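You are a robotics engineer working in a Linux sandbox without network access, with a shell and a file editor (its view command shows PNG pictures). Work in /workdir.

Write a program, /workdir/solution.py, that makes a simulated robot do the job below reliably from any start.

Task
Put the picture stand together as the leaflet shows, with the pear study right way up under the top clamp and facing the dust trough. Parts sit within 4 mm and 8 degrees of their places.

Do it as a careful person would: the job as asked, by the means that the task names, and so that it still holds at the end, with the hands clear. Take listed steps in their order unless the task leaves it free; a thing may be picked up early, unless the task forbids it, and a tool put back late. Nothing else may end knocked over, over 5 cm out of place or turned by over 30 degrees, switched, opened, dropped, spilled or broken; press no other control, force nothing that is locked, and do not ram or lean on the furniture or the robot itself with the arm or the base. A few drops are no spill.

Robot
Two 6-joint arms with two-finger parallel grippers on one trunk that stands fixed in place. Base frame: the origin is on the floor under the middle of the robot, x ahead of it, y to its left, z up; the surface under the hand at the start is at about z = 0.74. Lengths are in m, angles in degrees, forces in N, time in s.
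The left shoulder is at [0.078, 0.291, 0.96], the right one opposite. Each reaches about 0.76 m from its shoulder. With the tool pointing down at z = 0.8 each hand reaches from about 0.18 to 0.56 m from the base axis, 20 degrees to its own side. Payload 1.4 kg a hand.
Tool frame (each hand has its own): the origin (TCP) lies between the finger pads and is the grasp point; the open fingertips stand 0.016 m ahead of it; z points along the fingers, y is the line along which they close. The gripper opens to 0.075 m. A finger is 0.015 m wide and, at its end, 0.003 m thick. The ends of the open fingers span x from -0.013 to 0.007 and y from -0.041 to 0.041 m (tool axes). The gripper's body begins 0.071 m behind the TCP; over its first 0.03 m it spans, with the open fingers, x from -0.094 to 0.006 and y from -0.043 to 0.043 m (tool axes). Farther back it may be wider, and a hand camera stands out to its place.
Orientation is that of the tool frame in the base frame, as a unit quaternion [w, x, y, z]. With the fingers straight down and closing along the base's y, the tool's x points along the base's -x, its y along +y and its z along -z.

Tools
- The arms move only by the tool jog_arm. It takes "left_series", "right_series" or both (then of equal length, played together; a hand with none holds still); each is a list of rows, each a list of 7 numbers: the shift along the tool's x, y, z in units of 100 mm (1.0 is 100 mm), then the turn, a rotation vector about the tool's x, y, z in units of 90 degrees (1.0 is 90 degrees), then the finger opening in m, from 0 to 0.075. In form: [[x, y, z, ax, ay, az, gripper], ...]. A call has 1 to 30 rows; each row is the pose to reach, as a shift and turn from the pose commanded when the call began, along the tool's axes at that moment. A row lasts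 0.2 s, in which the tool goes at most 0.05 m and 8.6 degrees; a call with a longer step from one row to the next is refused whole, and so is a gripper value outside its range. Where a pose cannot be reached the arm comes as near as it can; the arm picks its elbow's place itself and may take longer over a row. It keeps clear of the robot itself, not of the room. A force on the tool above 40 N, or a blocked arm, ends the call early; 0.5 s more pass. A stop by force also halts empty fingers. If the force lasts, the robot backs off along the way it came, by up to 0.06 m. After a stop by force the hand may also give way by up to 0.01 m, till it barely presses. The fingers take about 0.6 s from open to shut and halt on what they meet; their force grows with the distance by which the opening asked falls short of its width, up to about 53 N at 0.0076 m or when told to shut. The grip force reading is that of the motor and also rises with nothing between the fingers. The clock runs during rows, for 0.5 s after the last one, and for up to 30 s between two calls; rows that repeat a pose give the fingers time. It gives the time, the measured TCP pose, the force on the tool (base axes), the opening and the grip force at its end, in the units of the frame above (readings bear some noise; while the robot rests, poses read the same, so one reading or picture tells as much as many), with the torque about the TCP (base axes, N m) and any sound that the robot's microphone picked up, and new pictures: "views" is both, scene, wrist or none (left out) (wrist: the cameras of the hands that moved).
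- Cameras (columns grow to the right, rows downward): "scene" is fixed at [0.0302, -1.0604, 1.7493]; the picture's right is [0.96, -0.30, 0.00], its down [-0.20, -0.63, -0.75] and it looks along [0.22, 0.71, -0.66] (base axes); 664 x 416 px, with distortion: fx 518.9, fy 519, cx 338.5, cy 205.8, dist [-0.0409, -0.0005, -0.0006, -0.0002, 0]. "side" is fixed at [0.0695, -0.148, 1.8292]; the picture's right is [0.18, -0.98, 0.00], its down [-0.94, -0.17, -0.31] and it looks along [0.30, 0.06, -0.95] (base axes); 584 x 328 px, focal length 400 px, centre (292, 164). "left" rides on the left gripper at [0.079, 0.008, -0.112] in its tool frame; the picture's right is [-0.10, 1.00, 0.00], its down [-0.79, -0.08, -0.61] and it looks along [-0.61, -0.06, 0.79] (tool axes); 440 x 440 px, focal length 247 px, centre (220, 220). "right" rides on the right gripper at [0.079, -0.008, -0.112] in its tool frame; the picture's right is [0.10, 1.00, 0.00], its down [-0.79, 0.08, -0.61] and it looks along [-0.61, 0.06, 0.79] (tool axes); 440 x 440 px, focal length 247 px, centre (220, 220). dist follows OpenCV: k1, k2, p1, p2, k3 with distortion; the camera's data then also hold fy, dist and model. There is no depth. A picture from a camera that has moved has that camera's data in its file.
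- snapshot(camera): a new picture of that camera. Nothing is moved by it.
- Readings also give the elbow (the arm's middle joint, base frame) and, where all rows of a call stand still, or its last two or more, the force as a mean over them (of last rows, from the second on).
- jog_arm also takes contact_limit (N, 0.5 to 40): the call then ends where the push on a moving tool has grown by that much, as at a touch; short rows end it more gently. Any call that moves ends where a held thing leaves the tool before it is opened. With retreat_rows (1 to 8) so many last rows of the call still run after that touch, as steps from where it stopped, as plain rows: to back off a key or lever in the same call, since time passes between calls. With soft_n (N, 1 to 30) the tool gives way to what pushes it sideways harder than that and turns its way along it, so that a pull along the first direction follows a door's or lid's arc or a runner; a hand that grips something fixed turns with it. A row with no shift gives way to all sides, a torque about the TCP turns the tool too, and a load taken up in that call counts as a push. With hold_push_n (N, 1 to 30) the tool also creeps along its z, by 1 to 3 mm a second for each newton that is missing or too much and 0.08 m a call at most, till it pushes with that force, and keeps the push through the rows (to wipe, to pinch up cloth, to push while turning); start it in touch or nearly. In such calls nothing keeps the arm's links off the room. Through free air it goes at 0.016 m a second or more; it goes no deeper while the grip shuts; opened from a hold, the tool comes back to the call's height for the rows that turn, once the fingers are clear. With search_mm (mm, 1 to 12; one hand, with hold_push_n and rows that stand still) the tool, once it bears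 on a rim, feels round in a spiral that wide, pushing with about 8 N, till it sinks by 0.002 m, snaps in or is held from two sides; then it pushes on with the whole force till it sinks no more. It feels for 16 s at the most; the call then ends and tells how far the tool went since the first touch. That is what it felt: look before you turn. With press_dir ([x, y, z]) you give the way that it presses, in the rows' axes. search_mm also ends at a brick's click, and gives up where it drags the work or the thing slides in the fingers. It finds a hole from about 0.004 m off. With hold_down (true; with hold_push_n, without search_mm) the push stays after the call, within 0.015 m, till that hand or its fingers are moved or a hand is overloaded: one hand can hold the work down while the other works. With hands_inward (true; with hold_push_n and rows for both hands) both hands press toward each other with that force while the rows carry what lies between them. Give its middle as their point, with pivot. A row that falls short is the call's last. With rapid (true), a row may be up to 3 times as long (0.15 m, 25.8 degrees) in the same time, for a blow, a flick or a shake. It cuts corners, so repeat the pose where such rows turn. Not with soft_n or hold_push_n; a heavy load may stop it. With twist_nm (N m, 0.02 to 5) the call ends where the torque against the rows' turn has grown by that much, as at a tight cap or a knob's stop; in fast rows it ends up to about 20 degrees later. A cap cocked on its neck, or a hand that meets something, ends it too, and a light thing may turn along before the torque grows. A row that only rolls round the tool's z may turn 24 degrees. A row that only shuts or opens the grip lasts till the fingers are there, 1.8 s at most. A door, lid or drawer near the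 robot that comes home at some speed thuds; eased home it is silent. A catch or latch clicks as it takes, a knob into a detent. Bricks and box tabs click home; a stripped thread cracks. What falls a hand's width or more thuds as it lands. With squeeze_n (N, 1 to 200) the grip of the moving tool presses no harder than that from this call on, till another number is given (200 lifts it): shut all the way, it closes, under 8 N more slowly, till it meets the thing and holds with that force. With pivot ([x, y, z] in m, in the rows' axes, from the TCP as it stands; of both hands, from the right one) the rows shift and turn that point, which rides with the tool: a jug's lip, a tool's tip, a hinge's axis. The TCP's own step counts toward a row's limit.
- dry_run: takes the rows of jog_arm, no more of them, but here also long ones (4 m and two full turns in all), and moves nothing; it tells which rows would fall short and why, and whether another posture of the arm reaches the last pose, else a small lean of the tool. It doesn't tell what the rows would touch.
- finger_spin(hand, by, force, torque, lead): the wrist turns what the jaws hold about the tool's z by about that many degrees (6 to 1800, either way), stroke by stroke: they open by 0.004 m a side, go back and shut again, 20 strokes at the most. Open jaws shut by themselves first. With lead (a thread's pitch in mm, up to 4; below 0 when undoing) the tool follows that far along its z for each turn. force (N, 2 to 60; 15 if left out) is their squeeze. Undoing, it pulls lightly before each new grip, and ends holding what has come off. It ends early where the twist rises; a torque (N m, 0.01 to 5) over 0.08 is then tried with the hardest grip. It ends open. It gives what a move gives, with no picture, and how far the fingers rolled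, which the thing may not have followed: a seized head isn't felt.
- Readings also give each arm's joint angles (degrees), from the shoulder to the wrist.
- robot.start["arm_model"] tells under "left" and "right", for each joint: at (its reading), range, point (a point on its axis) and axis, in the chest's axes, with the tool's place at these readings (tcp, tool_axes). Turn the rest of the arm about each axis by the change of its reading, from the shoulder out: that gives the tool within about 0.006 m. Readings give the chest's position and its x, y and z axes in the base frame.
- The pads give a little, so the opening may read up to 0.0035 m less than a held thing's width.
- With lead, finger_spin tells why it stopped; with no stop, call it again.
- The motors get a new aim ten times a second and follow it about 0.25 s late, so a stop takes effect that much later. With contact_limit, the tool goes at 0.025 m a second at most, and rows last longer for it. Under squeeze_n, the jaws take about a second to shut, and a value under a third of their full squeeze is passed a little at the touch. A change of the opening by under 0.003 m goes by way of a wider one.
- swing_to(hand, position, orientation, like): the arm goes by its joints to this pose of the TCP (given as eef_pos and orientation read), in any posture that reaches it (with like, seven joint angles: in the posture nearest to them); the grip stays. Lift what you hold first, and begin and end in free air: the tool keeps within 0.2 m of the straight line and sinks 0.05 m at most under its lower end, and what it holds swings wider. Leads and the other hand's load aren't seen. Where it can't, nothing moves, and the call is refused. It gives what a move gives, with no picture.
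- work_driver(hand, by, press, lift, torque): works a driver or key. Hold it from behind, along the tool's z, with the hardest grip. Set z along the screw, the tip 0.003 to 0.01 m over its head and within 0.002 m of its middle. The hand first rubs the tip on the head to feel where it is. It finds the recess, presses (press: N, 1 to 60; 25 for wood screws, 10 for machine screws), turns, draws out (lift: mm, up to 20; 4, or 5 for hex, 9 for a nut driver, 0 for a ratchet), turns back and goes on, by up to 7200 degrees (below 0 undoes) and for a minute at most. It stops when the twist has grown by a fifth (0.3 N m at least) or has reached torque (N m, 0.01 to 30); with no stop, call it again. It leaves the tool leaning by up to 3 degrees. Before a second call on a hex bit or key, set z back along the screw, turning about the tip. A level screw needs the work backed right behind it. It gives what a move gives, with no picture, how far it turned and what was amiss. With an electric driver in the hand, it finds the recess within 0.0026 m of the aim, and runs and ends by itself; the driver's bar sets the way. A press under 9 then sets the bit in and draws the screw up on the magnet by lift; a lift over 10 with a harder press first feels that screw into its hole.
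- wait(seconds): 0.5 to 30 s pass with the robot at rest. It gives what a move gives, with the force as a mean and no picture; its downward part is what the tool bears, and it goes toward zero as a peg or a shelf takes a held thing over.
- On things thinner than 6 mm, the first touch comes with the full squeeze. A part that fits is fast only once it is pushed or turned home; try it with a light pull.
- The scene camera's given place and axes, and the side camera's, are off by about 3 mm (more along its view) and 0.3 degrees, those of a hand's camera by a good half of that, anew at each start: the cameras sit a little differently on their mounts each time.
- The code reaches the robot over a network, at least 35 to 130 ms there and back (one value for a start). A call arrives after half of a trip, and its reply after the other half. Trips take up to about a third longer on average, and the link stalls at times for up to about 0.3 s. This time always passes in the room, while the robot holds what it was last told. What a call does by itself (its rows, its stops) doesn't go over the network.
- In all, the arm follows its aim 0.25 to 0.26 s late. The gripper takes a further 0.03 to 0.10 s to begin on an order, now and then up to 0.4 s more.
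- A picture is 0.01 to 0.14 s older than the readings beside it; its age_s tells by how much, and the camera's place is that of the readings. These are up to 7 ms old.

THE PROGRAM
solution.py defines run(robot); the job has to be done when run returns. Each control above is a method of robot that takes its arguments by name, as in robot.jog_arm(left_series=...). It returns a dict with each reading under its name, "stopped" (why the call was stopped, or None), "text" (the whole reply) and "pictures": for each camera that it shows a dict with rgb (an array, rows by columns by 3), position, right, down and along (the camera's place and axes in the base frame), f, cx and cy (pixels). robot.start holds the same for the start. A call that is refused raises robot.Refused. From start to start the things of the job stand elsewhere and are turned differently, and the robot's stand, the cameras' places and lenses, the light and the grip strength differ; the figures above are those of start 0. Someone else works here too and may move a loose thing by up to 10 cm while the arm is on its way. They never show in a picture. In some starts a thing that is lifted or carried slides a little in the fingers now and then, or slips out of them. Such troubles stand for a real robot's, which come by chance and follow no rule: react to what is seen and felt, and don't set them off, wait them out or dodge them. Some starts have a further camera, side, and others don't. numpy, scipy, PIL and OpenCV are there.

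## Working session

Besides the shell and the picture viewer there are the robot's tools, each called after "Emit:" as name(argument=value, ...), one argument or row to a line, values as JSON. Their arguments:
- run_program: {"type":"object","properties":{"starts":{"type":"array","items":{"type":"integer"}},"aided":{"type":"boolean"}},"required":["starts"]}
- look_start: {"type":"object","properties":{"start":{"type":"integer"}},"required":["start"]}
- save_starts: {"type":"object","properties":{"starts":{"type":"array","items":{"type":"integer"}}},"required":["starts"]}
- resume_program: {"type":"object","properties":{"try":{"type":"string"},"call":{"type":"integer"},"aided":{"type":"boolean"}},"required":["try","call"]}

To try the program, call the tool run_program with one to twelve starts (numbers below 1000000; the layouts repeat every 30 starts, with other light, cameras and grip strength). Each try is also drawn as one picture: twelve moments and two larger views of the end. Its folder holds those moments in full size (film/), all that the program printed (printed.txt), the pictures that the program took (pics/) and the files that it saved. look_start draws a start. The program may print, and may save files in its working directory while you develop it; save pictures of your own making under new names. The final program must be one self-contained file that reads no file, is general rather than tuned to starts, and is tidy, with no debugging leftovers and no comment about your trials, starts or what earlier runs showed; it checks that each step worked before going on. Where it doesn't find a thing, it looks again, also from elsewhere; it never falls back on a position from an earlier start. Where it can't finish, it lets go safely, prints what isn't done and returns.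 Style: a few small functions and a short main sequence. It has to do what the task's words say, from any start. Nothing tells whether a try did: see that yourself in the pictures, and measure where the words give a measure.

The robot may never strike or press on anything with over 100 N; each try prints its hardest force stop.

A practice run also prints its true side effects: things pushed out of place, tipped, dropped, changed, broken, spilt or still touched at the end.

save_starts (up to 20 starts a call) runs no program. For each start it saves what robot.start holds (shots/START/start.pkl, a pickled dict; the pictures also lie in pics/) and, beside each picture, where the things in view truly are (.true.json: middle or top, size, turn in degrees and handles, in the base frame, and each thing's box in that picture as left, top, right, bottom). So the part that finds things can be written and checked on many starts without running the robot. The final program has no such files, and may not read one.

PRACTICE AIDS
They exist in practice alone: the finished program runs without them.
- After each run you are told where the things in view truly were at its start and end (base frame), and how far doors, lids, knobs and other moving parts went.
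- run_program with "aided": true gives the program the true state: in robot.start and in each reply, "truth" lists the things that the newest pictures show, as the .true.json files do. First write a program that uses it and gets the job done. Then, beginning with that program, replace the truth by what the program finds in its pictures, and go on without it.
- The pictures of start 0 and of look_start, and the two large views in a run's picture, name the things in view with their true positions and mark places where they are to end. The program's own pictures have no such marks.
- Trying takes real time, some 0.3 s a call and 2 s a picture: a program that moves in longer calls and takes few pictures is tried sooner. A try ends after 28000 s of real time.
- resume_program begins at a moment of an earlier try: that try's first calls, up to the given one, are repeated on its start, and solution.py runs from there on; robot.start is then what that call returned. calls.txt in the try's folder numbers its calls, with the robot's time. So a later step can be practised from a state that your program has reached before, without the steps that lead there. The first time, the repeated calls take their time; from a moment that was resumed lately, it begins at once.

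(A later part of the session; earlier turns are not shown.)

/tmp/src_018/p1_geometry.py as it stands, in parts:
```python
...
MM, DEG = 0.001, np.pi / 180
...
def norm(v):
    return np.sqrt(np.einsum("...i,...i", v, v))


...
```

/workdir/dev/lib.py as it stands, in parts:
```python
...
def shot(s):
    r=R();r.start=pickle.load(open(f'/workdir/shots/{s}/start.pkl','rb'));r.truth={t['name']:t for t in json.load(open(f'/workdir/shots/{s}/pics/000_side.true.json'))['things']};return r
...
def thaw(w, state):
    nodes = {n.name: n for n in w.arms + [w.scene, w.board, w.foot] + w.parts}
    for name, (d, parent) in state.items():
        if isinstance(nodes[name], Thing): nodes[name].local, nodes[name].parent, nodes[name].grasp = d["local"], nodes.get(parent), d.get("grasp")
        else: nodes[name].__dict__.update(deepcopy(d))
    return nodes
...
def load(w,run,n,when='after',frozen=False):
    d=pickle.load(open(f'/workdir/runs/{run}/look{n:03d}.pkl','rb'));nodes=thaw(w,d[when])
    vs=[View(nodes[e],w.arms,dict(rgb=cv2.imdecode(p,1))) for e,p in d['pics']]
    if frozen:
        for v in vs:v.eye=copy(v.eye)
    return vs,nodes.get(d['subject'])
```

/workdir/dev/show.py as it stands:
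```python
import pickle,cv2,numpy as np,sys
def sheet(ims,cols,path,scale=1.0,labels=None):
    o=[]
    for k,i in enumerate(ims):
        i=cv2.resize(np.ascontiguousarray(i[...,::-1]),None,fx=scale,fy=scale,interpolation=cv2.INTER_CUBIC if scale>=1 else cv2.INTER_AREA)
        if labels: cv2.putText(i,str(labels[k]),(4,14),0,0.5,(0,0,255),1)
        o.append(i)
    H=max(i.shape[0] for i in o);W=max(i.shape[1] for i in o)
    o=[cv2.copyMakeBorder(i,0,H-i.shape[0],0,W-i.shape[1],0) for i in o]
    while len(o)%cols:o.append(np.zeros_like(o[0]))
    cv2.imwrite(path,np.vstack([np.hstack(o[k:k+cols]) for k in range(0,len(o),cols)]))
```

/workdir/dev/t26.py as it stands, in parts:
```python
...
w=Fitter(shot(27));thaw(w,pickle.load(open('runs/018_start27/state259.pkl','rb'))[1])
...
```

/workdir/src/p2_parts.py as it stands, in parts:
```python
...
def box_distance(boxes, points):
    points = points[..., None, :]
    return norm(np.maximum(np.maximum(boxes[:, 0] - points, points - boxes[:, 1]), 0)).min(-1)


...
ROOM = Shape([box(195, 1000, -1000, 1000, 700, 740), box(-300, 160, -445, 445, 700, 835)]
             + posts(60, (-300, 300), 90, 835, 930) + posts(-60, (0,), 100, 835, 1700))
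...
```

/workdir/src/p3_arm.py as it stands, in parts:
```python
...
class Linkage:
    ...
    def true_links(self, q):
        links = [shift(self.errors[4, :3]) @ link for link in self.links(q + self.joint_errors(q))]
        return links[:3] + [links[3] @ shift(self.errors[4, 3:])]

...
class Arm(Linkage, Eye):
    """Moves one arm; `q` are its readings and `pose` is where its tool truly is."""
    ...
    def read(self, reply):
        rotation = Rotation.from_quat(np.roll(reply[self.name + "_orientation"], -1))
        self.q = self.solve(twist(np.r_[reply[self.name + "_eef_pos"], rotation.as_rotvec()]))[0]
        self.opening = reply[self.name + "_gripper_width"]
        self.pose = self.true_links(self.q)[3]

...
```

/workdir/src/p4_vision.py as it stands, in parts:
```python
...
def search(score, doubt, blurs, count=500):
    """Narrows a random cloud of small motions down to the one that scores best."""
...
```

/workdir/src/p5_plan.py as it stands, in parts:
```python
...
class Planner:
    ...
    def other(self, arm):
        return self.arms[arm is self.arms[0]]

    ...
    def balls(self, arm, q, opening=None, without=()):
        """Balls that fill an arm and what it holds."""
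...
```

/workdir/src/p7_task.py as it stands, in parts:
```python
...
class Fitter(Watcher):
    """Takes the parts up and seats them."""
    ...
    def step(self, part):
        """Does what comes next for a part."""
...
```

```bash
cd /workdir; cat build.py dev/hooks.py dev/lib.py dev/ed.py dev/s dev/l dev/v.py; ls runs | tail -30
```

```text
#!/usr/bin/env python3
"""build.py final | dev [last_part] | resume RUNDIR part [last_part]"""
import sys,glob,pickle,os
src=''.join(open(f).read().rstrip('\n')+'\n\n\n' for f in sorted(glob.glob('/workdir/src/p*.py'))).rstrip('\n')+'\n'
a=sys.argv[1:]
if a[0]=='final':
    src=''.join(l for l in src.splitlines(True) if not l.rstrip().endswith('# DEV'))
else:
    res=None;last=a[1] if len(a)>1 else 9
    if a[0]=='resume':
        b=open(f'/workdir/runs/{a[1]}/state{a[2]}.pkl','rb').read();st=pickle.load(open('/workdir/shots/%d/start.pkl'%(int(a[1].split('start')[1])%30),'rb'));[p.update(rgb=p['rgb'][:1,:1].copy()) for p in st['pictures'].values()];res=(b,int(a[2]),pickle.dumps(st));last=a[3] if len(a)>3 else 9
        print('resume at call',pickle.loads(b)[0])
    src+=f'\nRESUME, LAST = {res!r}, {last}\n'+open('/workdir/dev/hooks.py').read()+(open(os.environ['EXP']).read() if 'EXP' in os.environ else '')
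compile(src,'solution.py','exec');open('/workdir/solution.py','w').write(src);print(len(src.splitlines()),'lines')


# ================================================================ development hooks
import pickle, time, traceback, os, sys, types
from copy import deepcopy
np.set_printoptions(precision=1, suppress=True, linewidth=220, floatmode="fixed")
STATE = dict(n=0, calls=0, clock=0.0, pics=[], t0=time.time(), cpu0=time.process_time())


def log(*a):
    def f(x):
        if isinstance(x, np.ndarray) and x.size and np.abs(x).max() <= 1 and x.dtype.kind == "f" and (np.round(x, 2) == x).all():
            return np.array2string(x, precision=2)
        return round(float(x), 4) if isinstance(x, (float, np.floating)) else x
    print(f"[{STATE['calls']} {STATE['clock']:.0f}s]", *map(f, a), flush=True, file=STATE.setdefault("file", None) or STATE.__setitem__("file", open("log.txt", "w")) or STATE["file"])


def describe(g):
    return 'pad%s z%s x%s' % (((g @ slide(Z, PAD))[:3, 3] * 1000).round().astype(int).tolist(), g[:3, 2].round(2).tolist(), g[:3, 0].round(2).tolist())


def overlay(view, things, subject=None, scale=2):
    im = cv2.resize(view.rgb.clip(0, 255).astype(np.uint8), None, fx=scale, fy=scale, interpolation=cv2.INTER_CUBIC)
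    for t in things:
        P, _ = view.outline(t, things)
        for u in view.eye.pixels(apply(inv(view.eye.camera), P)):
            cv2.circle(im, (((u + .5) * scale - .5) * 16).round().astype(int).tolist(), 12, (255, 0, 0) if t is subject else (0, 255, 0), -1, cv2.LINE_AA, 4)
    return im


def freeze(w):
    plain = lambda o: {k: deepcopy(v) for k, v in o.__dict__.items() if k not in ("robot", "shape", "parent", "grasps", "pair")}
    nodes = w.arms + [w.scene, w.board, w.foot] + w.parts
    return {n.name: (plain(n), getattr(getattr(n, "parent", None), "name", None)) for n in nodes}


def thaw(w, state, keys=None):
    nodes = {n.name: n for n in w.arms + [w.scene, w.board, w.foot] + w.parts}
    for name, (d, parent) in state.items():
        if isinstance(nodes[name], Thing):
            nodes[name].local, nodes[name].parent, nodes[name].grasp = d["local"], nodes.get(parent), d.get("grasp")
            nodes[name].source = d.get("source")
        else:
            nodes[name].__dict__.update(deepcopy(d))


def keep(w, views, subject=None):
    STATE["n"] += 1
    ims = [overlay(v, w.things, subject) for v in views]
    H = max(i.shape[0] for i in ims)
    im = np.hstack([cv2.copyMakeBorder(i, 0, H - i.shape[0], 0, 0, 0) for i in ims])
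    cv2.imwrite(f"look{STATE['n']:03d}.jpg", im[..., ::-1], [cv2.IMWRITE_JPEG_QUALITY, 85])
    pics = [(v.eye.name, cv2.imencode(".png", v.rgb.clip(0, 255).round().astype(np.uint8))[1]) for v in views]
    pickle.dump(dict(before=STATE.get("before"), after=freeze(w), pics=pics, subject=subject and subject.name), open(f"look{STATE['n']:03d}.pkl", "wb"))
    log("look", STATE["n"], [v.eye.name for v in views], subject and subject.local is not None and (subject.name, [round(float(support([v], w.things, [subject])), 2) for v in views]))


class Logged:
    def __init__(self, robot):
        self.robot, self.start = robot, pickle.loads(RESUME[2]) if RESUME else robot.start

    def __getattr__(self, name):
        def call(**kw):
            r = getattr(self.robot, name)(**kw)
            STATE["calls"] += 1
            STATE["clock"] = r.get("clock", STATE["clock"])
            STATE["reply"] = r
            if r.get("stopped"):
                log("STOPPED", r["stopped"])
            for line in r["text"].splitlines():
                if not line.startswith(("left_", "right_", "clock", "chest", "truth", "left joints allow", "right joints allow", "stopped in")) and name != "snapshot":
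                    log("SOUND  ", line[:300])
            return r
        return call


_send = Arm.send
def send(self, aims, **o):
    try:
        _send(self, aims, **o)
    finally:
        r = STATE["reply"]
        STATE.setdefault("moves", []).append((STATE["calls"], self.name, self.solve(self.aim)[0], self.q.copy(), np.r_[r[self.name + "_ft_force"], r[self.name + "_wrist_torque"]], self.opening))
Arm.send = send

_photograph = Watcher.photograph
def photograph(self, eyes):
    views = _photograph(self, eyes)
    STATE["before"] = freeze(self)
    return views
Watcher.photograph = photograph

_fit = Fitter.fit
def fit(self, part):
    if self.parts.index(part) <= LAST:
        return _fit(self, part)
Fitter.fit = fit

_step = Fitter.step
def step(self, part):
    log("=========", part.name, "state", STATE["calls"], "real", int(time.time() - STATE["t0"]))
    pickle.dump((STATE["calls"], freeze(self)), open(f"state{STATE['calls']}.pkl", "wb"))
    return _step(self, part)
Fitter.step = step

_recover = Fitter.recover
def recover(self, part):
    STATE["troubles"] = STATE.get("troubles", 0) + 1
    pickle.dump((STATE["calls"], freeze(self)), open(f"state{STATE['calls']}.pkl", "wb"))
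    assert STATE["troubles"] < 5, "too many troubles"
    return _recover(self, part)
Fitter.recover = recover

_survey = Watcher.survey
def survey(self):
    if not RESUME:
        return _survey(self)
    STATE["calls"], state = pickle.loads(RESUME[0])
    thaw(self, state)
Watcher.survey = survey

_run = run
def run(robot):
    try:
        _run(Logged(robot))
    except Exception:
        log(traceback.format_exc()[-1500:]); print('CRASH', traceback.format_exc()[-120:])
    log("end cpu", time.process_time() - STATE["cpu0"], "real", time.time() - STATE["t0"])
    pickle.dump(STATE.get("moves"), open("moves.pkl", "wb"))
import sys,pickle,json,glob,time,os;sys.path.insert(0,'/workdir/dev')
from show import sheet
for f in sorted(glob.glob('/workdir/src/p*.py')):exec(compile(open(f).read(),f,'exec'))
np.set_printoptions(precision=2,suppress=True,linewidth=200)
class R: pass
def shot(s):
    r=R();r.start=pickle.load(open(f'/workdir/shots/{s}/start.pkl','rb'));r.truth={t['name']:t for t in json.load(open(f'/workdir/shots/{s}/pics/000_side.true.json'))['things']};return r
def log(*a):print(*a)
def overlay(view,things,scale=2,shown=None):
    im=cv2.resize(view.rgb.clip(0,255).astype(np.uint8),None,fx=scale,fy=scale,interpolation=cv2.INTER_CUBIC)
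    for t in shown or things:
        P,_=view.outline(t,things)
        for u in view.eye.pixels(apply(inv(view.eye.camera),P)):
            cv2.circle(im,(((u+.5)*scale-.5)*16).round().astype(int).tolist(),12,(255,0,0) if t.held else (0,255,0),-1,cv2.LINE_AA,4)
    return im
def describe(g):
    return 'pad%s z%s x%s'%(((g@slide(Z,PAD))[:3,3]*1000).round().astype(int).tolist(),g[:3,2].round(2).tolist(),g[:3,0].round(2).tolist())
from copy import deepcopy
def thaw(w, state):
    nodes = {n.name: n for n in w.arms + [w.scene, w.board, w.foot] + w.parts}
    for name, (d, parent) in state.items():
        if isinstance(nodes[name], Thing): nodes[name].local, nodes[name].parent, nodes[name].grasp = d["local"], nodes.get(parent), d.get("grasp")
        else: nodes[name].__dict__.update(deepcopy(d))
    return nodes
def keep(*a):pass
def load(w,run,n,when='after',frozen=False):
    d=pickle.load(open(f'/workdir/runs/{run}/look{n:03d}.pkl','rb'));nodes=thaw(w,d[when])
    vs=[View(nodes[e],w.arms,dict(rgb=cv2.imdecode(p,1))) for e,p in d['pics']]
    if frozen:
        for v in vs:v.eye=copy(v.eye)
    return vs,nodes.get(d['subject'])
import glob
def ed(n,*pairs):
    p=glob.glob(f'/workdir/src/p{n}*.py')[0] if isinstance(n,int) else n;s=open(p).read()
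    for a,b in zip(pairs[::2],pairs[1::2]):
        if isinstance(a,tuple):
            i=s.index(a[0]);j=s.index(a[1],i) if a[1] else len(s);s=s[:i]+b+s[j:]
        else:
            assert s.count(a)==1,(s.count(a),a);s=s.replace(a,b)
    open(p,'w').write(s)
#!/usr/bin/env python3
"""s RUNS... : one line per step"""
import sys,re,os
for r in sys.argv[1:]:
    print('##',os.path.basename(r),end='')
    for l in open(r+'/log.txt'):
        m=re.match(r'\[(\d+) (\d+)s\] (.*)',l)
        if not m:continue
        n,t,x=m.groups();v=[float(a) for a in re.findall(r'-?\d+\.\d+',x)]
        if x.startswith('====='):print(f'\n{n} {x.split(" state")[0].split()[-1][:4]}',end=' ')
        elif x.startswith('plan_pick'):print('P'+str(min(float(a) for a in re.findall(r'\((\d+\.\d)',x))),end=' ')
        elif x.startswith('plan_hand'):print('H',end=' ')
        elif x.startswith('presence ['):print('F',min(v),end=' ')
        elif x.startswith('presence'):print(('s' if 'foot' in x else '')+'%d'%round(100*v[-1]),end=' ')
        elif x.startswith('grasp error'):print('g%.0f'%sum(a*a for a in v[:3])**.5,end=' ')
        elif x.startswith('in hand') and max(map(abs,v[:6]))>5:print('ih',','.join(str(round(a)) for a in v[:6:2]),sep='',end=' ')
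        elif x.startswith('seen'):print('z%.0f'%v[2],end=' ')
        elif x.startswith('down'):print('v',end='')
        elif x.startswith('seated'):print(' S%.2f/%.2f'%(v[0],v[1]),end=' ')
        elif x.startswith('identify'):print('id',x.split(' [')[0].split()[-1][:4],v[0],end=' ')
        elif x.startswith('route'):print('R%.2f'%v[0],end=' ')
        elif x.startswith('board'):print('B',max(v[:12]),end=' ')
        elif 'out of reach, appr' in x:print('<'+n+x.split(': ',2)[2][-52:-30]+'>',end='')
        elif x.startswith(('TROUBLE','SOUND')) and 'stops so' not in x:print('!!',x[8:50],end=' ')
        elif x.startswith('end'):print('\n'+x)
#!/bin/bash
# l RUN from [to] : log without orient lines
awk -v a="$2" -v b="${3:-99999}" '{n=substr($1,2)+0; if(n>=a&&n<=b)print}' /workdir/runs/$1/log.txt | grep -vE "${X:-orient|match|before look}" | cut -c1-${W:-150}
"""v.py RUN n [n...] [RUN n ...]: contact sheet of looks"""
import sys,cv2,numpy as np,os
ims=[]
for a in sys.argv[1:]:
    if '_' in a: run=a
    else: ims.append(cv2.imread(f'/workdir/runs/{run}/look{int(a):03d}.jpg'))
W=max(i.shape[1] for i in ims);rows=[];row=[]
W=max(W,1760)
if len(ims)>3 and W==1760:W*=2
for i in ims:
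    if sum(r.shape[1] for r in row)+i.shape[1]>W:rows.append(row);row=[]
    row.append(i)
rows.append(row)
pad=lambda i,h,w:cv2.copyMakeBorder(i,0,h-i.shape[0],0,w-i.shape[1],0)
rows=[np.hstack([pad(i,max(j.shape[0] for j in r),i.shape[1]) for i in r]) for r in rows]
im=np.vstack([pad(r,r.shape[0],W)[:int(r.shape[0]*.8)] for r in rows]);k=min(1,int(os.environ.get('S',1500))/W,1300/im.shape[0])
cv2.imwrite('/workdir/pics/a.png',cv2.resize(im,None,fx=k,fy=k,interpolation=cv2.INTER_AREA))
013_start10
013_start16
013_start29
013_start7
014_start10
014_start16
014_start29
014_start3
015_start16
016_start16
017_start16
018_start0
018_start15
018_start21
018_start27
018_start5
018_start8
019_start21
020_start31
020_start32
020_start33
020_start34
020_start36
020_start37
020_start38
020_start39
020_start40
020_start41
020_start42
020_start43
```

View /workdir/start0/pics/000_scene.png

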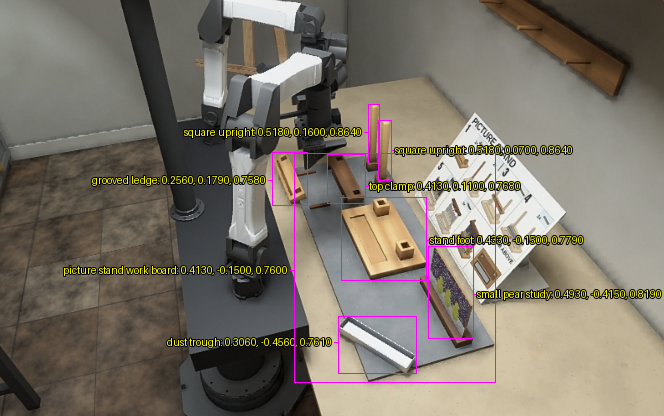

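```bash
cd /workdir && grep -h "out of reach" runs/0{18,20}_*/log.txt | cut -c1-330 | head -30; dev/s runs/020_start{31,37,38,39,40,41}
```

```text
[142 302s] SOUND   right hand out of reach, approached as far as the arm can: row 20 (row 20: the arm would meet the robot's body; short by 0.009 m and 0.0 degrees)
[147 309s] SOUND   right hand out of reach, approached as far as the arm can: row 3 (row 3: the arm would meet the robot's body; short by 0.01 m and 1.0 degrees)
[148 310s] SOUND   right hand out of reach, approached as far as the arm can: row 2 (row 2: the arm would meet the robot's body; short by 0.009 m and 1.0 degrees)
[149 311s] SOUND   right hand out of reach, approached as far as the arm can: row 1 (row 1: the arm would meet the robot's body; short by 0.009 m and 3.0 degrees)
[150 312s] SOUND   right hand out of reach, approached as far as the arm can: row 2 (row 2: the arm would meet the robot's body; short by 0.007 m and 1.0 degrees)
[151 313s] SOUND   right hand out of reach, approached as far as the arm can: row 4 (row 4: the arm would meet the robot's body; short by 0.008 m and 1.0 degrees)
[152 314s] SOUND   right hand out of reach, approached as far as the arm can: row 3 (row 3: the arm would meet the robot's body; short by 0.004 m and 0.0 degrees)
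[153 316s] SOUND   right hand out of reach, approached as far as the arm can: row 3 (row 3: the arm would meet the robot's body; short by 0.007 m and 1.0 degrees)
[160 324s] SOUND   right hand out of reach, approached as far as the arm can: row 2 (row 2: the arm can't take that pose from this posture; short by 0.029 m and 0.0 degrees)
[162 329s] SOUND   right hand out of reach, approached as far as the arm can: row 1 (row 1: the arm can't take that pose from this posture; short by 0.042 m and 1.0 degrees)
[163 330s] SOUND   right hand out of reach, approached as far as the arm can: row 1 (row 1: the arm can't take that pose from this posture; short by 0.036 m and 6.0 degrees)
[166 341s] SOUND   left hand out of reach, approached as far as the arm can: row 1 (row 1: the arm would meet the robot's body; short by 0.01 m and 7.0 degrees)
[167 342s] SOUND   left hand out of reach, approached as far as the arm can: row 1 (row 1: the arm would meet the robot's body; short by 0.009 m and 2.0 degrees)
[170 345s] SOUND   left hand out of reach, approached as far as the arm can: row 3 (row 3: the arm would meet the robot's body; short by 0.015 m and 10.0 degrees)
[171 347s] SOUND   left hand out of reach, approached as far as the arm can: row 3 (row 3: joint 4 at its end (1 is at the shoulder); short by 0.004 m and 3.0 degrees)
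[175 351s] SOUND   left hand out of reach, approached as far as the arm can: row 2 (row 2: the arm would meet the robot's body; short by 0.009 m and 9.0 degrees)
[177 355s] SOUND   right hand out of reach, approached as far as the arm can: row 6 (row 6: the arm would meet the robot's body; short by 0.026 m and 5.0 degrees)
[180 364s] SOUND   left hand out of reach, approached as far as the arm can: row 2 (row 2: the arm can't take that pose from this posture; short by 0.02 m and 7.0 degrees)
[182 368s] SOUND   right hand out of reach, approached as far as the arm can: row 7 (row 7: the arm is stretched; short by 0.044 m and 6.0 degrees)
[183 369s] SOUND   right hand out of reach, approached as far as the arm can: row 1 (row 1: the arm is stretched; short by 0.008 m and 3.0 degrees)
[344 707s] SOUND   right hand out of reach, approached as far as the arm can: row 15 (row 15: the arm would meet the other arm; short by 0.008 m and 8.0 degrees)
[348 711s] SOUND   right hand out of reach, approached as far as the arm can: row 4 (row 4: the arm would meet the other arm; short by 0.004 m and 5.0 degrees)
[349 712s] SOUND   right hand out of reach, approached as far as the arm can: row 5 (row 5: the arm would meet the other arm; short by 0.003 m and 4.0 degrees)
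[361 739s] SOUND   right hand out of reach, approached as far as the arm can: row 3 (row 3: the arm would meet the robot's body; short by 0.02 m and 4.0 degrees)
[363 741s] SOUND   right hand out of reach, approached as far as the arm can: row 1 (row 1: the arm would meet the robot's body; short by 0.039 m and 7.0 degrees)
[366 743s] SOUND   right hand out of reach, approached as far as the arm can: row 1 (row 1: the arm would meet the robot's body; short by 0.026 m and 8.0 degrees)
[371 747s] SOUND   right hand out of reach, approached as far as the arm can: row 1 (row 1: the arm would meet the robot's body; short by 0.025 m and 8.0 degrees)
[374 752s] SOUND   right hand out of reach, approached as far as the arm can: row 1 (row 1: the arm would meet the robot's body; short by 0.04 m and 7.0 degrees)
[379 756s] SOUND   right hand out of reach, approached as far as the arm can: row 5 (row 5: joint 4 at its end (1 is at the shoulder); short by 0.024 m and 3.0 degrees)
[383 762s] SOUND   right hand out of reach, approached as far as the arm can: row 3 (row 3: joint 4 at its end (1 is at the shoulder); short by 0.021 m and 4.0 degrees)
## 020_start31B 0.71 F 0.63 id trou 0.68 id ledg 0.78 id clam 0.68 
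25 upri P2.1 57 g2 55 
40 upri 58 s71 61 s72 52 z-19 v S0.72/0.75 
67 upri P2.1 55 g2 62 
85 upri 64 s81 62 s83 55 z-25 v S0.73/0.70 
113 ledg P7.9 62 g2 67 
131 ledg H 54 g2 
150 ledg 65 s66 59 s76 60 z-43 vvvvvvvv S0.68/0.69 
191 trou P2.8 63 g1 63 
209 trou 61 s72 58 s72 61 z-6 v S0.73/0.75 
239 stud P17.3 62 g2 58 
259 stud H 66 g0 
280 stud H 65 g2 
300 stud 64 s71 59 s73 58 z2 65 s73 63 z-9 v S0.75/0.75 
348 clam P6.8 61 g1 49 
367 clam 47 s54 50 s70 47 z4 45 s67 44 z3 47 s70 46 z4 45 s68 50 z4 !! the top clamp does not go in F 0.72 
454 clam H 41 !! the top clamp is not where it should be F 0.76 
475 clam H 53 g1 
495 clam H 51 g1 
515 clam 43 s52 58 s66 53 z2 46 s64 52 z3 42 !! the top clamp is not where it should be F 0.71 
574 clam 52 s75 54 s74 57 z2 52 s72 55 z2 55 s77 53 z3 50 s78 57 z2 !! the top clamp does not go in F 0.61 
658 clam H 49 g2 
678 clam H 40 !! the top clamp is not where it should be 
end cpu 123.521 real 1876.3938
## 020_start37B 0.71 F 0.28 id ledg 0.8 id trou 0.75 id upri 0.65 id clam 0.43 F 0.18 id clam 0.89 id trou 0.8 id upri 0.52 F 0.39 id upri 0.73 
67 upri P2.2 62 g1 56 
84 upri 59 s17 !! the foot is not where it should be F 0.11 id upri 0.53 F 0.08 id trou 0.59 id ledg 0.64 id upri 0.59 F 0.07 id trou 0.58 
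end cpu 191.0027 real 791.3326
## 020_start38B 0.8 F 0.61 id clam 0.89 id trou 0.82 id ledg 0.77 
23 upri P2.3 50 g2 60 
40 upri 55 s76 64 s74 53 z-20 v S0.81/0.81 
70 upri P2.2 62 g1 53 
90 upri 66 s76 68 s76 51 z-25 vvvv S0.78/0.78 
136 ledg P8.5 <142 the robot's body; sho>60 <147t the robot's body; sh><148 the robot's body; sho><149 the robot's body; sho><150 the robot's body; sho><151 the robot's body; sho><152 the robot's body; sho><153 the robot's body; sho>g37 !! something keeps the fingers off the ledge <160from this posture; sho><162from this posture; sho><163from this posture; sho>R0.23 <166t the robot's body; sh><167 the robot's body; sho><170the robot's body; shor><171 at the shoulder); sho><175 the robot's body; sho><177 the robot's body; sho>!! the right wrist leant on something, up to  <180 from this posture; sh><182 arm is stretched; sho><183 arm is stretched; sho>
end cpu 48.9385 real 625.7477
## 020_start39B 0.71 F 0.61 id clam 0.88 id ledg 0.78 id trou 0.73 
24 upri P2.3 67 g2 69 
42 upri ## 020_start40B 0.75 F 0.61 id clam 0.86 id ledg 0.76 id trou 0.28 F 0.6 id trou 0.73 
44 upri P2.3 53 g1 64 
59 upri 62 s72 51 s74 52 z-15 v S0.79/0.80 
88 upri P2.2 64 g2 42 !! the left upright is not where it should be F 0.28 id trou 0.73 
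121 upri 62 s79 ih-5,-2,-1 59 s78 ih-6,-1,0 61 z-26 v S0.73/0.75 
149 ledg P8.1 64 g1 66 
168 ledg H 57 g0 
188 ledg 61 s54 55 s69 53 z-52 vvvvvv S0.68/0.71 
226 trou P2.8 54 g1 45 
244 trou 62 s64 55 s61 57 z-5 v S0.59/0.61 
279 stud P4.5 64 g1 61 
297 stud 54 s64 62 s72 66 z-10 v S0.74/0.71 
330 clam P6.1 66 g1 !! the fingers missed the top clamp F 0.68 
373 clam P5.9 69 g2 !! the fingers missed the top clamp F 0.65 
412 clam P5.9 68 g1 !! the fingers missed the top clamp F 0.6 
455 clam P5.8 61 g0 !! the fingers missed the top clamp 
end cpu 99.2092 real 1346.5417
## 020_start41B 0.75 F 0.6 id ledg 0.76 id clam 0.85 id trou 0.71 
22 upri P2.3 56 g0 50 
38 upri 51 s68 56 s74 64 z-17 v S0.72/0.71 
66 upri P2.2 69 g1 49 
87 upri 51 s71 47 s71 67 z-27 v S0.75/0.73 
118 ledg P8.5 67 g2 65 
137 ledg H 62 g1 
155 ledg 68 s76 68 s72 65 z-39 vvvvvvvv S0.68/0.69 
195 trou P2.8 50 g0 59 
215 trou 55 s67 46 s67 48 z-5 v S0.61/0.61 
248 stud P4.9 61 g1 60 
268 stud 62 s72 71 s75 68 z-0 65 s75 67 z-11 v S0.69/0.73 
314 clam P9.1 68 g2 65 
335 clam H 56 <344eet the other arm; sho><348eet the other arm; sho><349eet the other arm; sho>g24 !! something keeps the fingers off the top cl <361t the robot's body; sh><363 the robot's body; sho><366 the robot's body; sho>F 0.7 
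370 clam <371 the robot's body; sho>H <374t the robot's body; sh>58 <379 at the shoulder); sho><383 at the shoulder); sho>g389 !! something keeps the fingers off the top cl <400 at the shoulder); sho><402 at the shoulder); sho><403 at the shoulder); sho><405 at the shoulder); sho><408s at the shoulder); sh><409 at the shoulder); sho>F 0.67 
413 clam <414 at the shoulder); sho>H <417 at the shoulder); sho>67 !! stopped in row 6 (right hand): the force o F 0.56 
439 clam H 62 <448 the robot's body; sho><449 the robot's body; sho><452t the robot's body; sh><453t the robot's body; sh><455 the robot's body; sho><457 the robot's body; sho><461 the robot's body; sho><462eet the other arm; sho><464eet the other arm; sho><466eet the other arm; sho>g247 !! something keeps the fingers off the top cl <468 at the shoulder); sho><469 at the shoulder); sho>F 0.22 id foot 0.54 F 0.27 id foot 0.67 
494 clam H 54 g6 
517 clam H 52 g1 
538 clam 62 s40 55 s54 57 z-29 vv S0.52/0.68 
end cpu 115.5411 real 1725.1584
```

```bash
cd /workdir && cat runs/020_start39/printed.txt | tail; tail -5 runs/020_start39/calls.txt; tail -8 runs/020_start39/log.txt | cut -c1-200; ls runs/020_start39; cat dev/x1.py dev/x2.py; cat py
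```

```text
40 108.1 s wait
41 108.1 s snapshot
42 108.2 s snapshot
43 114.0 s jog_arm
44 118.0 s jog_arm
[42 108s] orient left [0.79] [ 0.1 -0.3  0.3 -0.1  0.0 -0.1]
[42 108s] orient right [0.67 0.67 0.68] [ 2.0 -0.8  0.9 -0.1  0.1 -0.0]
[42 108s] match [(43, 0.79), (43, 0.79), (45, 0.81), (43, 0.79), (43, 0.79)]
[42 108s] look 8 ['left', 'right'] ('right upright', [0.7, 0.73])
[42 108s] in hand [-1.1 -0.2 -0.1 -0.0 -0.1  0.0] 0.017
[42 108s] presence right upright 0.69
[42 108s] ========= right upright state 42 real 212
[42 108s] placing cost 1.6418
calls.txt
film
film.png
log.txt
look001.jpg
look001.pkl
look002.jpg
look002.pkl
look003.jpg
look003.pkl
look004.jpg
look004.pkl
look005.jpg
look005.pkl
look006.jpg
look006.pkl
look007.jpg
look007.pkl
look008.jpg
look008.pkl
pics
printed.txt
solution.py
state24.pkl
state42.pkl
def _run(robot):
    f=Fitter(robot);f.survey();f.parts[2].put(f.board.pose@shift(np.array([-100,260,18])*MM),f.board);f.parts[5].put(f.board.pose@shift(np.array([0,260,18])*MM),f.board)
    f.travel(f.arms[0],PARKED);a=f.arms[1];a.set_grip(0)
    T=f.board.pose@shift(np.array([-.1,-.1,.05]))@turn(Y,170)@turn(X,10)
    f.move(a,T);a.glide(slide(Z,-.036)@T,3*MM);q=a.q.copy()
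    for k in range(24):
        down=a.jacobian(a.q)[:3].T@-a.pose[2,:3]/DEG/STIFFNESS
        a.send([a.links(q+(5+k%3*3)*down+RANDOM.normal(0,[1,.5,.5,2,2,3]))[3]]*3)
    print(STATE['reply']['text'])
    a.glide(T)

_line_up = Fitter.line_up
def line_up(self, part, release):
    _line_up(self, part, release)
    a = part.parent; q0 = a.reach(slide(Z, .02) @ a.pose)[0]; d = []
    per = a.lead(q0, Z, a.load[1]); up = np.sign(per) * (np.abs(per) > .1)
    a.follow([q0])
    for s in (1, -1, 1, -1):
        a.follow(q0 + s * up * np.r_[.4, .8, .8, .6, .4, .2, 0][:, None]); d.append(a.solve(a.aim)[0] - a.q)
    d = np.mean(d, 0); log("WEIGHT", part.name, round(d @ per / (per @ per), 2), d, per)
Fitter.line_up = line_up
#!/bin/bash
export OMP_NUM_THREADS=1 OPENBLAS_NUM_THREADS=1
ulimit -v 3000000
exec timeout ${TMO:-550} python3 "$@"
```

```bash
cd /workdir && cat runs/020_start39/printed.txt; ls -la --time-style=full-iso runs/020_start39 | awk '{print $7,$9}' | sort | tail -8; cat dev/t26.py; cat > dev/t27.py <<'E'
exec(open('/workdir/dev/lib.py').read())
import resource
class Fake:
    def __init__(s,st): s.start=st
r=shot(9);w=Fitter(r)
n,state=pickle.load(open('/workdir/runs/020_start39/state42.pkl','rb'));thaw(w,state)
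def follow(self,path,**k):
    print('follow',self.name,len(path),path[-1]);self.q=np.array(path[-1]);self.pose=self.true_links(self.q)[3]
Arm.follow=follow
Fitter.check_hold=lambda *a,**k:(_ for _ in ()).throw(KeyError())
for k in range(6):
    thaw(w,state);t=time.time()
    try:w.step(w.parts[0])
    except KeyError:pass
    print(time.time()-t,resource.getrusage(0).ru_maxrss/1e3)
E
./py dev/t27.py
```

```text
17:32:25.237775672 look007.pkl
17:32:40.106520956 pics
17:32:40.605076177 look008.jpg
17:32:40.620399265 look008.pkl
17:32:40.627051875 state42.pkl
17:32:40.629076178 log.txt
17:33:24.825077793 film
17:33:24.833077793 .
exec(open('dev/lib.py').read())
w=Fitter(shot(27));thaw(w,pickle.load(open('runs/018_start27/state259.pkl','rb'))[1])
p=w.parts[4];a=p.parent;o=w.other(a);o.q=PARKED;o.pose=o.true_links(o.q)[3]
print(describe(p.grasp));c,r=w.placing_costs(a,p,inv(p.local)[None])
g=a.reach(slide(Z,p.depth+.03)@r[0]@inv(p.local))[0]
print(a.q,g,w.clearance(a,np.array([a.q,g]))/MM)
for k in range(14):
    t=time.time()
    try:P=w.route(a,g);print(len(P),(w.clearance(a,P)/MM).round(),round(time.time()-t))
    except Trouble as e:print(e)
placing cost 1.6417663782353273
follow left 21 [-60.   0.  95.  80.  90.   0.]
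follow right 16 [ 22.81  -0.45 137.07 -16.21 109.21  13.99]
follow left 20 [ 29.93   2.68 110.69  20.9   58.56 -93.76]
0.14610815048217773 293.708
placing cost 1.6417663782353273
follow left 21 [-60.   0.  95.  80.  90.   0.]
follow right 16 [ 22.81  -0.45 137.07 -16.21 109.21  13.99]
follow left 23 [  25.55   43.8    60.56   54.72   43.6  -103.71]
0.5422141551971436 579.348
placing cost 1.6417663782353273
follow left 21 [-60.   0.  95.  80.  90.   0.]
follow right 16 [ 22.81  -0.45 137.07 -16.21 109.21  13.99]
follow left 24 [  38.62    7.42  102.06   30.99   73.82 -112.57]
0.12884807586669922 579.348
placing cost 1.6417663782353273
follow left 21 [-60.   0.  95.  80.  90.   0.]
follow right 16 [ 22.81  -0.45 137.07 -16.21 109.21  13.99]
follow left 23 [  49.77    9.32  102.45   27.09   87.41 -104.41]
0.13706254959106445 579.348
placing cost 1.6417663782353273
follow left 21 [-60.   0.  95.  80.  90.   0.]
follow right 16 [ 22.81  -0.45 137.07 -16.21 109.21  13.99]
follow left 20 [26.82 30.52 93.17 20.38 57.18 89.96]
0.35651302337646484 579.476
placing cost 1.6417663782353273
follow left 21 [-60.   0.  95.  80.  90.   0.]
follow right 16 [ 22.81  -0.45 137.07 -16.21 109.21  13.99]
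follow left 21 [ 31.87  13.91  76.25  52.65  59.15 -98.61]
0.1267075538635254 579.476
```

View /workdir/runs/020_start39/film.png

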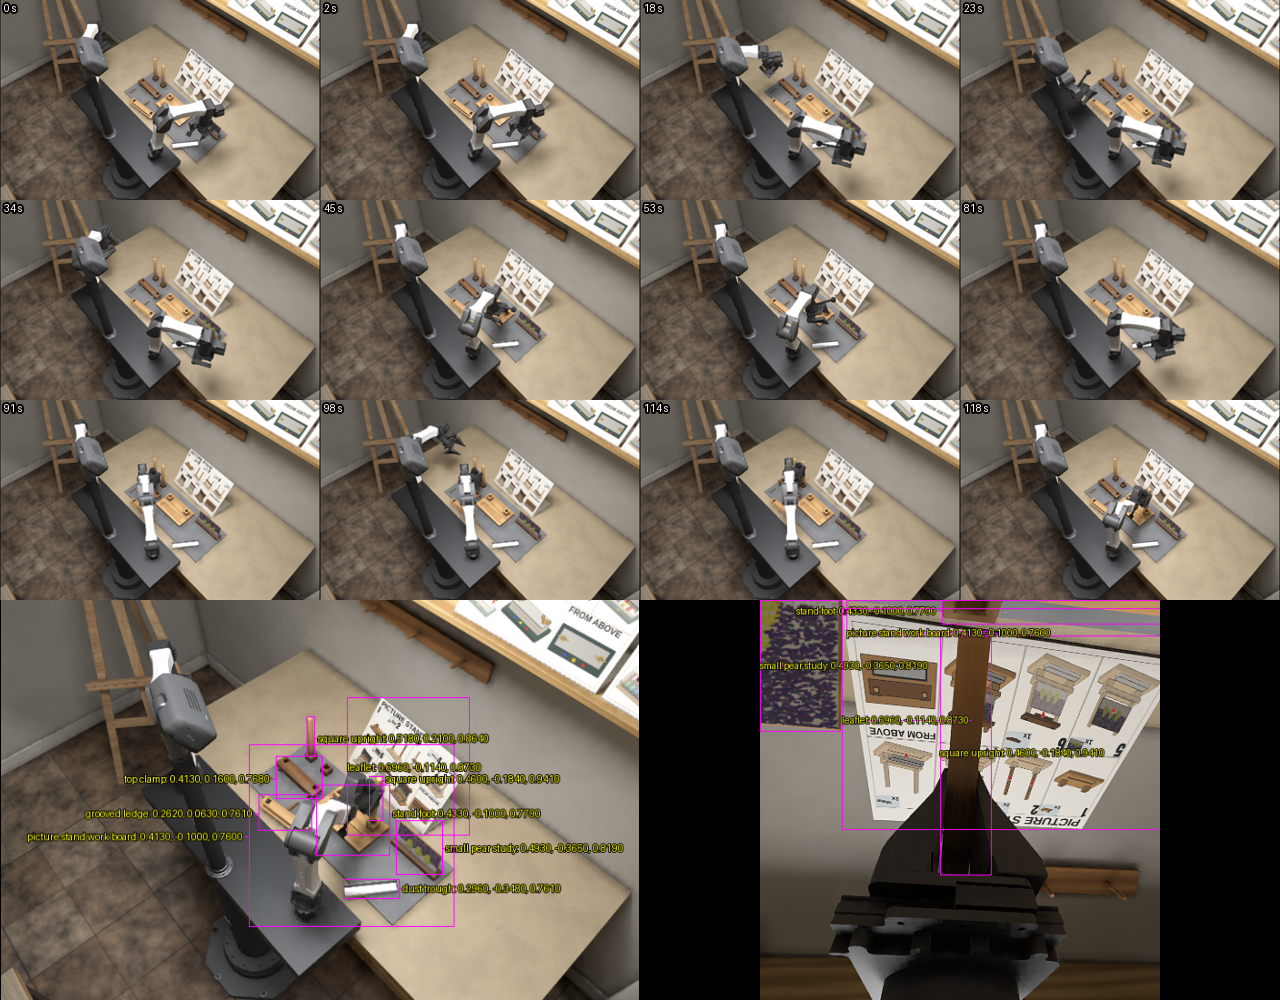

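Emit:
run_program(
  starts=[8],
  aided=true,
)

```text
start 8: the program ran to its end; ended at 153 s after 348 calls; force stops 0; side effects: none; picture: runs/021_start8/film.png
truly, at the start (base frame, m): square upright middle [0.518, 0.21, 0.864], turned -90.0 degrees; square upright middle [0.518, 0.12, 0.864], turned -90.0 degrees; grooved ledge middle [0.239, 0.153, 0.756], turned -87.0 degrees; small pear study middle [0.493, -0.365, 0.819], turned -90.0 degrees; top clamp middle [0.413, 0.16, 0.768], turned -90.0 degrees; dust trough middle [0.31, -0.415, 0.761], turned -113.0 degrees; picture stand work board middle [0.413, -0.1, 0.76], turned -90.0 degrees; stand foot middle [0.433, -0.1, 0.779], turned -90.0 degrees
truly, at the end (base frame, m): square upright middle [0.518, 0.21, 0.864], turned -90.0 degrees; square upright middle [0.518, 0.12, 0.864], turned -90.0 degrees; grooved ledge middle [0.239, 0.153, 0.756], turned -87.0 degrees; small pear study middle [0.493, -0.365, 0.819], turned -90.0 degrees; top clamp middle [0.413, 0.16, 0.768], turned -90.0 degrees; dust trough middle [0.31, -0.415, 0.761], turned -113.0 degrees; stand foot middle [0.433, -0.1, 0.779], turned -90.0 degrees; picture stand work board middle [0.413, -0.1, 0.76], turned -90.0 degrees
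```

```bash
cd /workdir && cut -c1-900 runs/021_start8/log.txt | head -5; cat > dev/t28.py <<'E'
exec(open('/workdir/dev/lib.py').read())
import re
w=Fitter(shot(8));A={a.name:a for a in w.arms}
D=pickle.load(open('/workdir/runs/021_start8/probe.pkl','rb'))
names=['up']*3+['fore']*4+['wrist']*2+['fing']*36+['rail']*9+['body']*3+['stalk']*3+['cam']
res={}
for tag,n,P,g,oq,oaim,oo,text in D:
    a=A[n];o=w.other(a);m=re.search(r'row (\d+): ([^;]*)',text);c,r=a.balls(P,g)
    if tag=='body':
        d=np.array([box_distance(b[None],c)-r for b in ROOM.boxes[1:]]).transpose(1,2,0);on=['ped','post','post','pole']
    else:
        oc,orr=o.balls(oq,oo);d=norm(c[:,:,None]-oc)-r[:,None]-orr;on=names
    k=int(m[1])-1 if m else 29
    i,j=np.unravel_index(d[k].argmin(),d[k].shape)
    res.setdefault((tag,m[2][-12:] if m else None,names[i],on[j]),[]).append(round(d[k].min()/MM))
for k in sorted(res,key=str):print(k,sorted(res[k]))
E
./py dev/t28.py
```

```text
[3 11s] {'stopped': None, 'text': 'left hand would fall short: row 7, 8, 9, 10, 11, 12, 13, 14, 15, 16, 17, 18, 19, 20, 21, 22, 23, 24, 25, 26, 27, 28, 29, 30 (row 7: joint 4 at its end (1 is at the shoulder); short by 0.111 m and 284.0 degrees; no clear posture reaches the last pose from here; it does with the tool turned by [-17.0, 16.0, -19.0] degrees about the base axes)', 'left hand would fall short': 'row 7, 8, 9, 10, 11, 12, 13, 14, 15, 16, 17, 18, 19, 20, 21, 22, 23, 24, 25, 26, 27, 28, 29, 30 (row 7: joint 4 at its end (1 is at the shoulder); short by 0.111 m and 284.0 degrees; no clear posture reaches the last pose from here; it does with the tool turned by [-17.0, 16.0, -19.0] degrees about the base axes)', 'pictures': {}}
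[3 11s] {'stopped': None, 'text': "left hand would fall short: row 21, 22, 23, 24, 25, 26, 27, 28, 29, 30 (row 21: the arm would meet the robot's body; short by 0.004 m and 0.0 degrees; no clear posture reaches the last pose from here)", 'left hand would fall short': "row 21, 22, 23, 24, 25, 26, 27, 28, 29, 30 (row 21: the arm would meet the robot's body; short by 0.004 m and 0.0 degrees; no clear posture reaches the last pose from here)", 'pictures': {}}
[3 11s] {'stopped': None, 'text': "left hand would fall short: row 26, 27, 28, 29, 30 (row 26: the arm would meet the robot's body; short by 0.003 m and 4.0 degrees; no clear posture reaches the last pose from here; it does with the tool turned by [3.0, 14.0, 26.0] degrees about the base axes)", 'left hand would fall short': "row 26, 27, 28, 29, 30 (row 26: the arm would meet the robot's body; short by 0.003 m and 4.0 degrees; no clear posture reaches the last pose from here; it does with the tool turned by [3.0, 14.0, 26.0] degrees about the base axes)", 'pictures': {}}
[28 151s] end cpu 3.2279 real 259.0379
('arm', 'he other arm', 'body', 'fing') [-7, -6, -5, -5, -1, 3]
('arm', 'he other arm', 'body', 'wrist') [-14]
('arm', 'he other arm', 'cam', 'fing') [-10]
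('arm', 'he other arm', 'cam', 'wrist') [-13]
('arm', 'he other arm', 'fing', 'fing') [18]
('arm', 'he other arm', 'fing', 'rail') [-16, -5]
('arm', 'he other arm', 'fing', 'wrist') [-7]
('arm', 'he other arm', 'fore', 'fing') [4, 20]
('arm', 'he other arm', 'fore', 'rail') [-15, 14]
('arm', 'he other arm', 'fore', 'wrist') [-16, -2, 2, 2, 5, 20, 28, 33]
('arm', 'he other arm', 'rail', 'fing') [-16, -14, -14, -11, -9, -9, -9, -7, 16, 20, 26, 51]
('arm', 'he other arm', 'rail', 'rail') [18, 26]
('arm', 'he other arm', 'stalk', 'fing') [-15]
('arm', 'he other arm', 'wrist', 'fing') [-19, -19, -19, -18, -18, -18, -15, -14, -11, -11, -10, -9, -6, -4, -3, 15]
('arm', 'he other arm', 'wrist', 'wrist') [-12, -4]
('arm', 'he shoulder)', 'body', 'fing') [-10]
('arm', 'he shoulder)', 'fing', 'fing') [-2, 5, 23, 26, 47, 52]
('arm', 'he shoulder)', 'rail', 'fing') [-6, 49, 50, 50, 50]
('arm', 'this posture', 'fore', 'fing') [48]
('arm', None, 'body', 'fing') [-9]
('arm', None, 'cam', 'cam') [-7]
('arm', None, 'cam', 'fing') [-21, -21, -19, -19, -18, -17, -15, -15, -15, -15, -15, -11, -4, -4]
('arm', None, 'cam', 'rail') [-21, -18, -15, -15, -9]
('arm', None, 'cam', 'wrist') [-9]
('arm', None, 'fing', 'fing') [-20, -20, -19, -18, -17, -17, -16, -12, -10, -9, -8, -8, -7, -7, -7, -6, -5, -5, -5, -4, -4, -3, -2, -2, -2, -2, -2, -1, -1, -1, 0]
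('arm', None, 'fing', 'rail') [-18, -18, -18, -17, -16, -16, -16, -16, -12, -7, -3]
('arm', None, 'fore', 'fing') [-1]
('arm', None, 'rail', 'fing') [-22, -20, -19, -19, -19, -19, -18, -18, -18, -17, -17, -17, -17, -17, -17, -17, -17, -17, -16, -16, -16, -16, -16, -16, -16, -16, -16, -15, -15, -13, -12, -12, -10, -9, -8, -6, -2]
('arm', None, 'rail', 'rail') [-17, -15, -10]
('arm', None, 'stalk', 'fing') [-18]
('arm', None, 'wrist', 'fing') [-15]
('arm', None, 'wrist', 'rail') [-17, -17]
('body', "robot's body", 'body', 'ped') [-11, -4, -1]
('body', "robot's body", 'cam', 'ped') [-18, -18, -16, -16, -15, -15, -15, -15, -14, -13, -13, -12, -9, -9, -8, -8, -8, -6, -6, -5, -5, -4, -3, -3, -2, -1, -1, 0, 1, 1, 3, 4, 5, 9, 10, 13]
('body', "robot's body", 'cam', 'post') [-6, -3, 13, 14, 39, 77]
('body', "robot's body", 'fing', 'ped') [-3, -3, -3, -2, 0, 0, 2, 3, 3, 4, 4, 4, 5, 6, 6, 7, 7, 7, 8, 10, 11, 11, 12, 12, 13, 15, 18, 18, 22, 23]
('body', "robot's body", 'fing', 'post') [50]
('body', "robot's body", 'fore', 'ped') [7, 11, 13, 16, 30]
('body', "robot's body", 'rail', 'ped') [-3, -2, -1, 2, 3, 6, 9, 25]
('body', "robot's body", 'wrist', 'ped') [5]
('body', 'he other arm', 'body', 'post') [-1, 1, 1]
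('body', 'he shoulder)', 'body', 'ped') [1]
('body', 'he shoulder)', 'fing', 'ped') [42, 52, 53, 54, 54, 100]
('body', 'he shoulder)', 'fore', 'ped') [55]
('body', 'he shoulder)', 'rail', 'ped') [-5, 4, 18, 41, 47, 48, 52, 53]
('body', 'he shoulder)', 'up', 'post') [92, 92, 94, 96, 98, 103]
('body', 'is stretched', 'body', 'post') [45]
('body', 'this posture', 'rail', 'ped') [48, 52, 53]
('body', 'this posture', 'rail', 'post') [49]
('body', 'this posture', 'up', 'post') [83, 87]
('body', None, 'cam', 'ped') [-23, -19, -17, -12, -9, -7, -3, -1]
('body', None, 'cam', 'post') [-21, -16]
('body', None, 'fing', 'ped') [-3, 0]
('body', None, 'rail', 'ped') [-17, -8, -4, 0]
('body', None, 'up', 'pole') [-16]
('body', None, 'wrist', 'ped') [-3]
```

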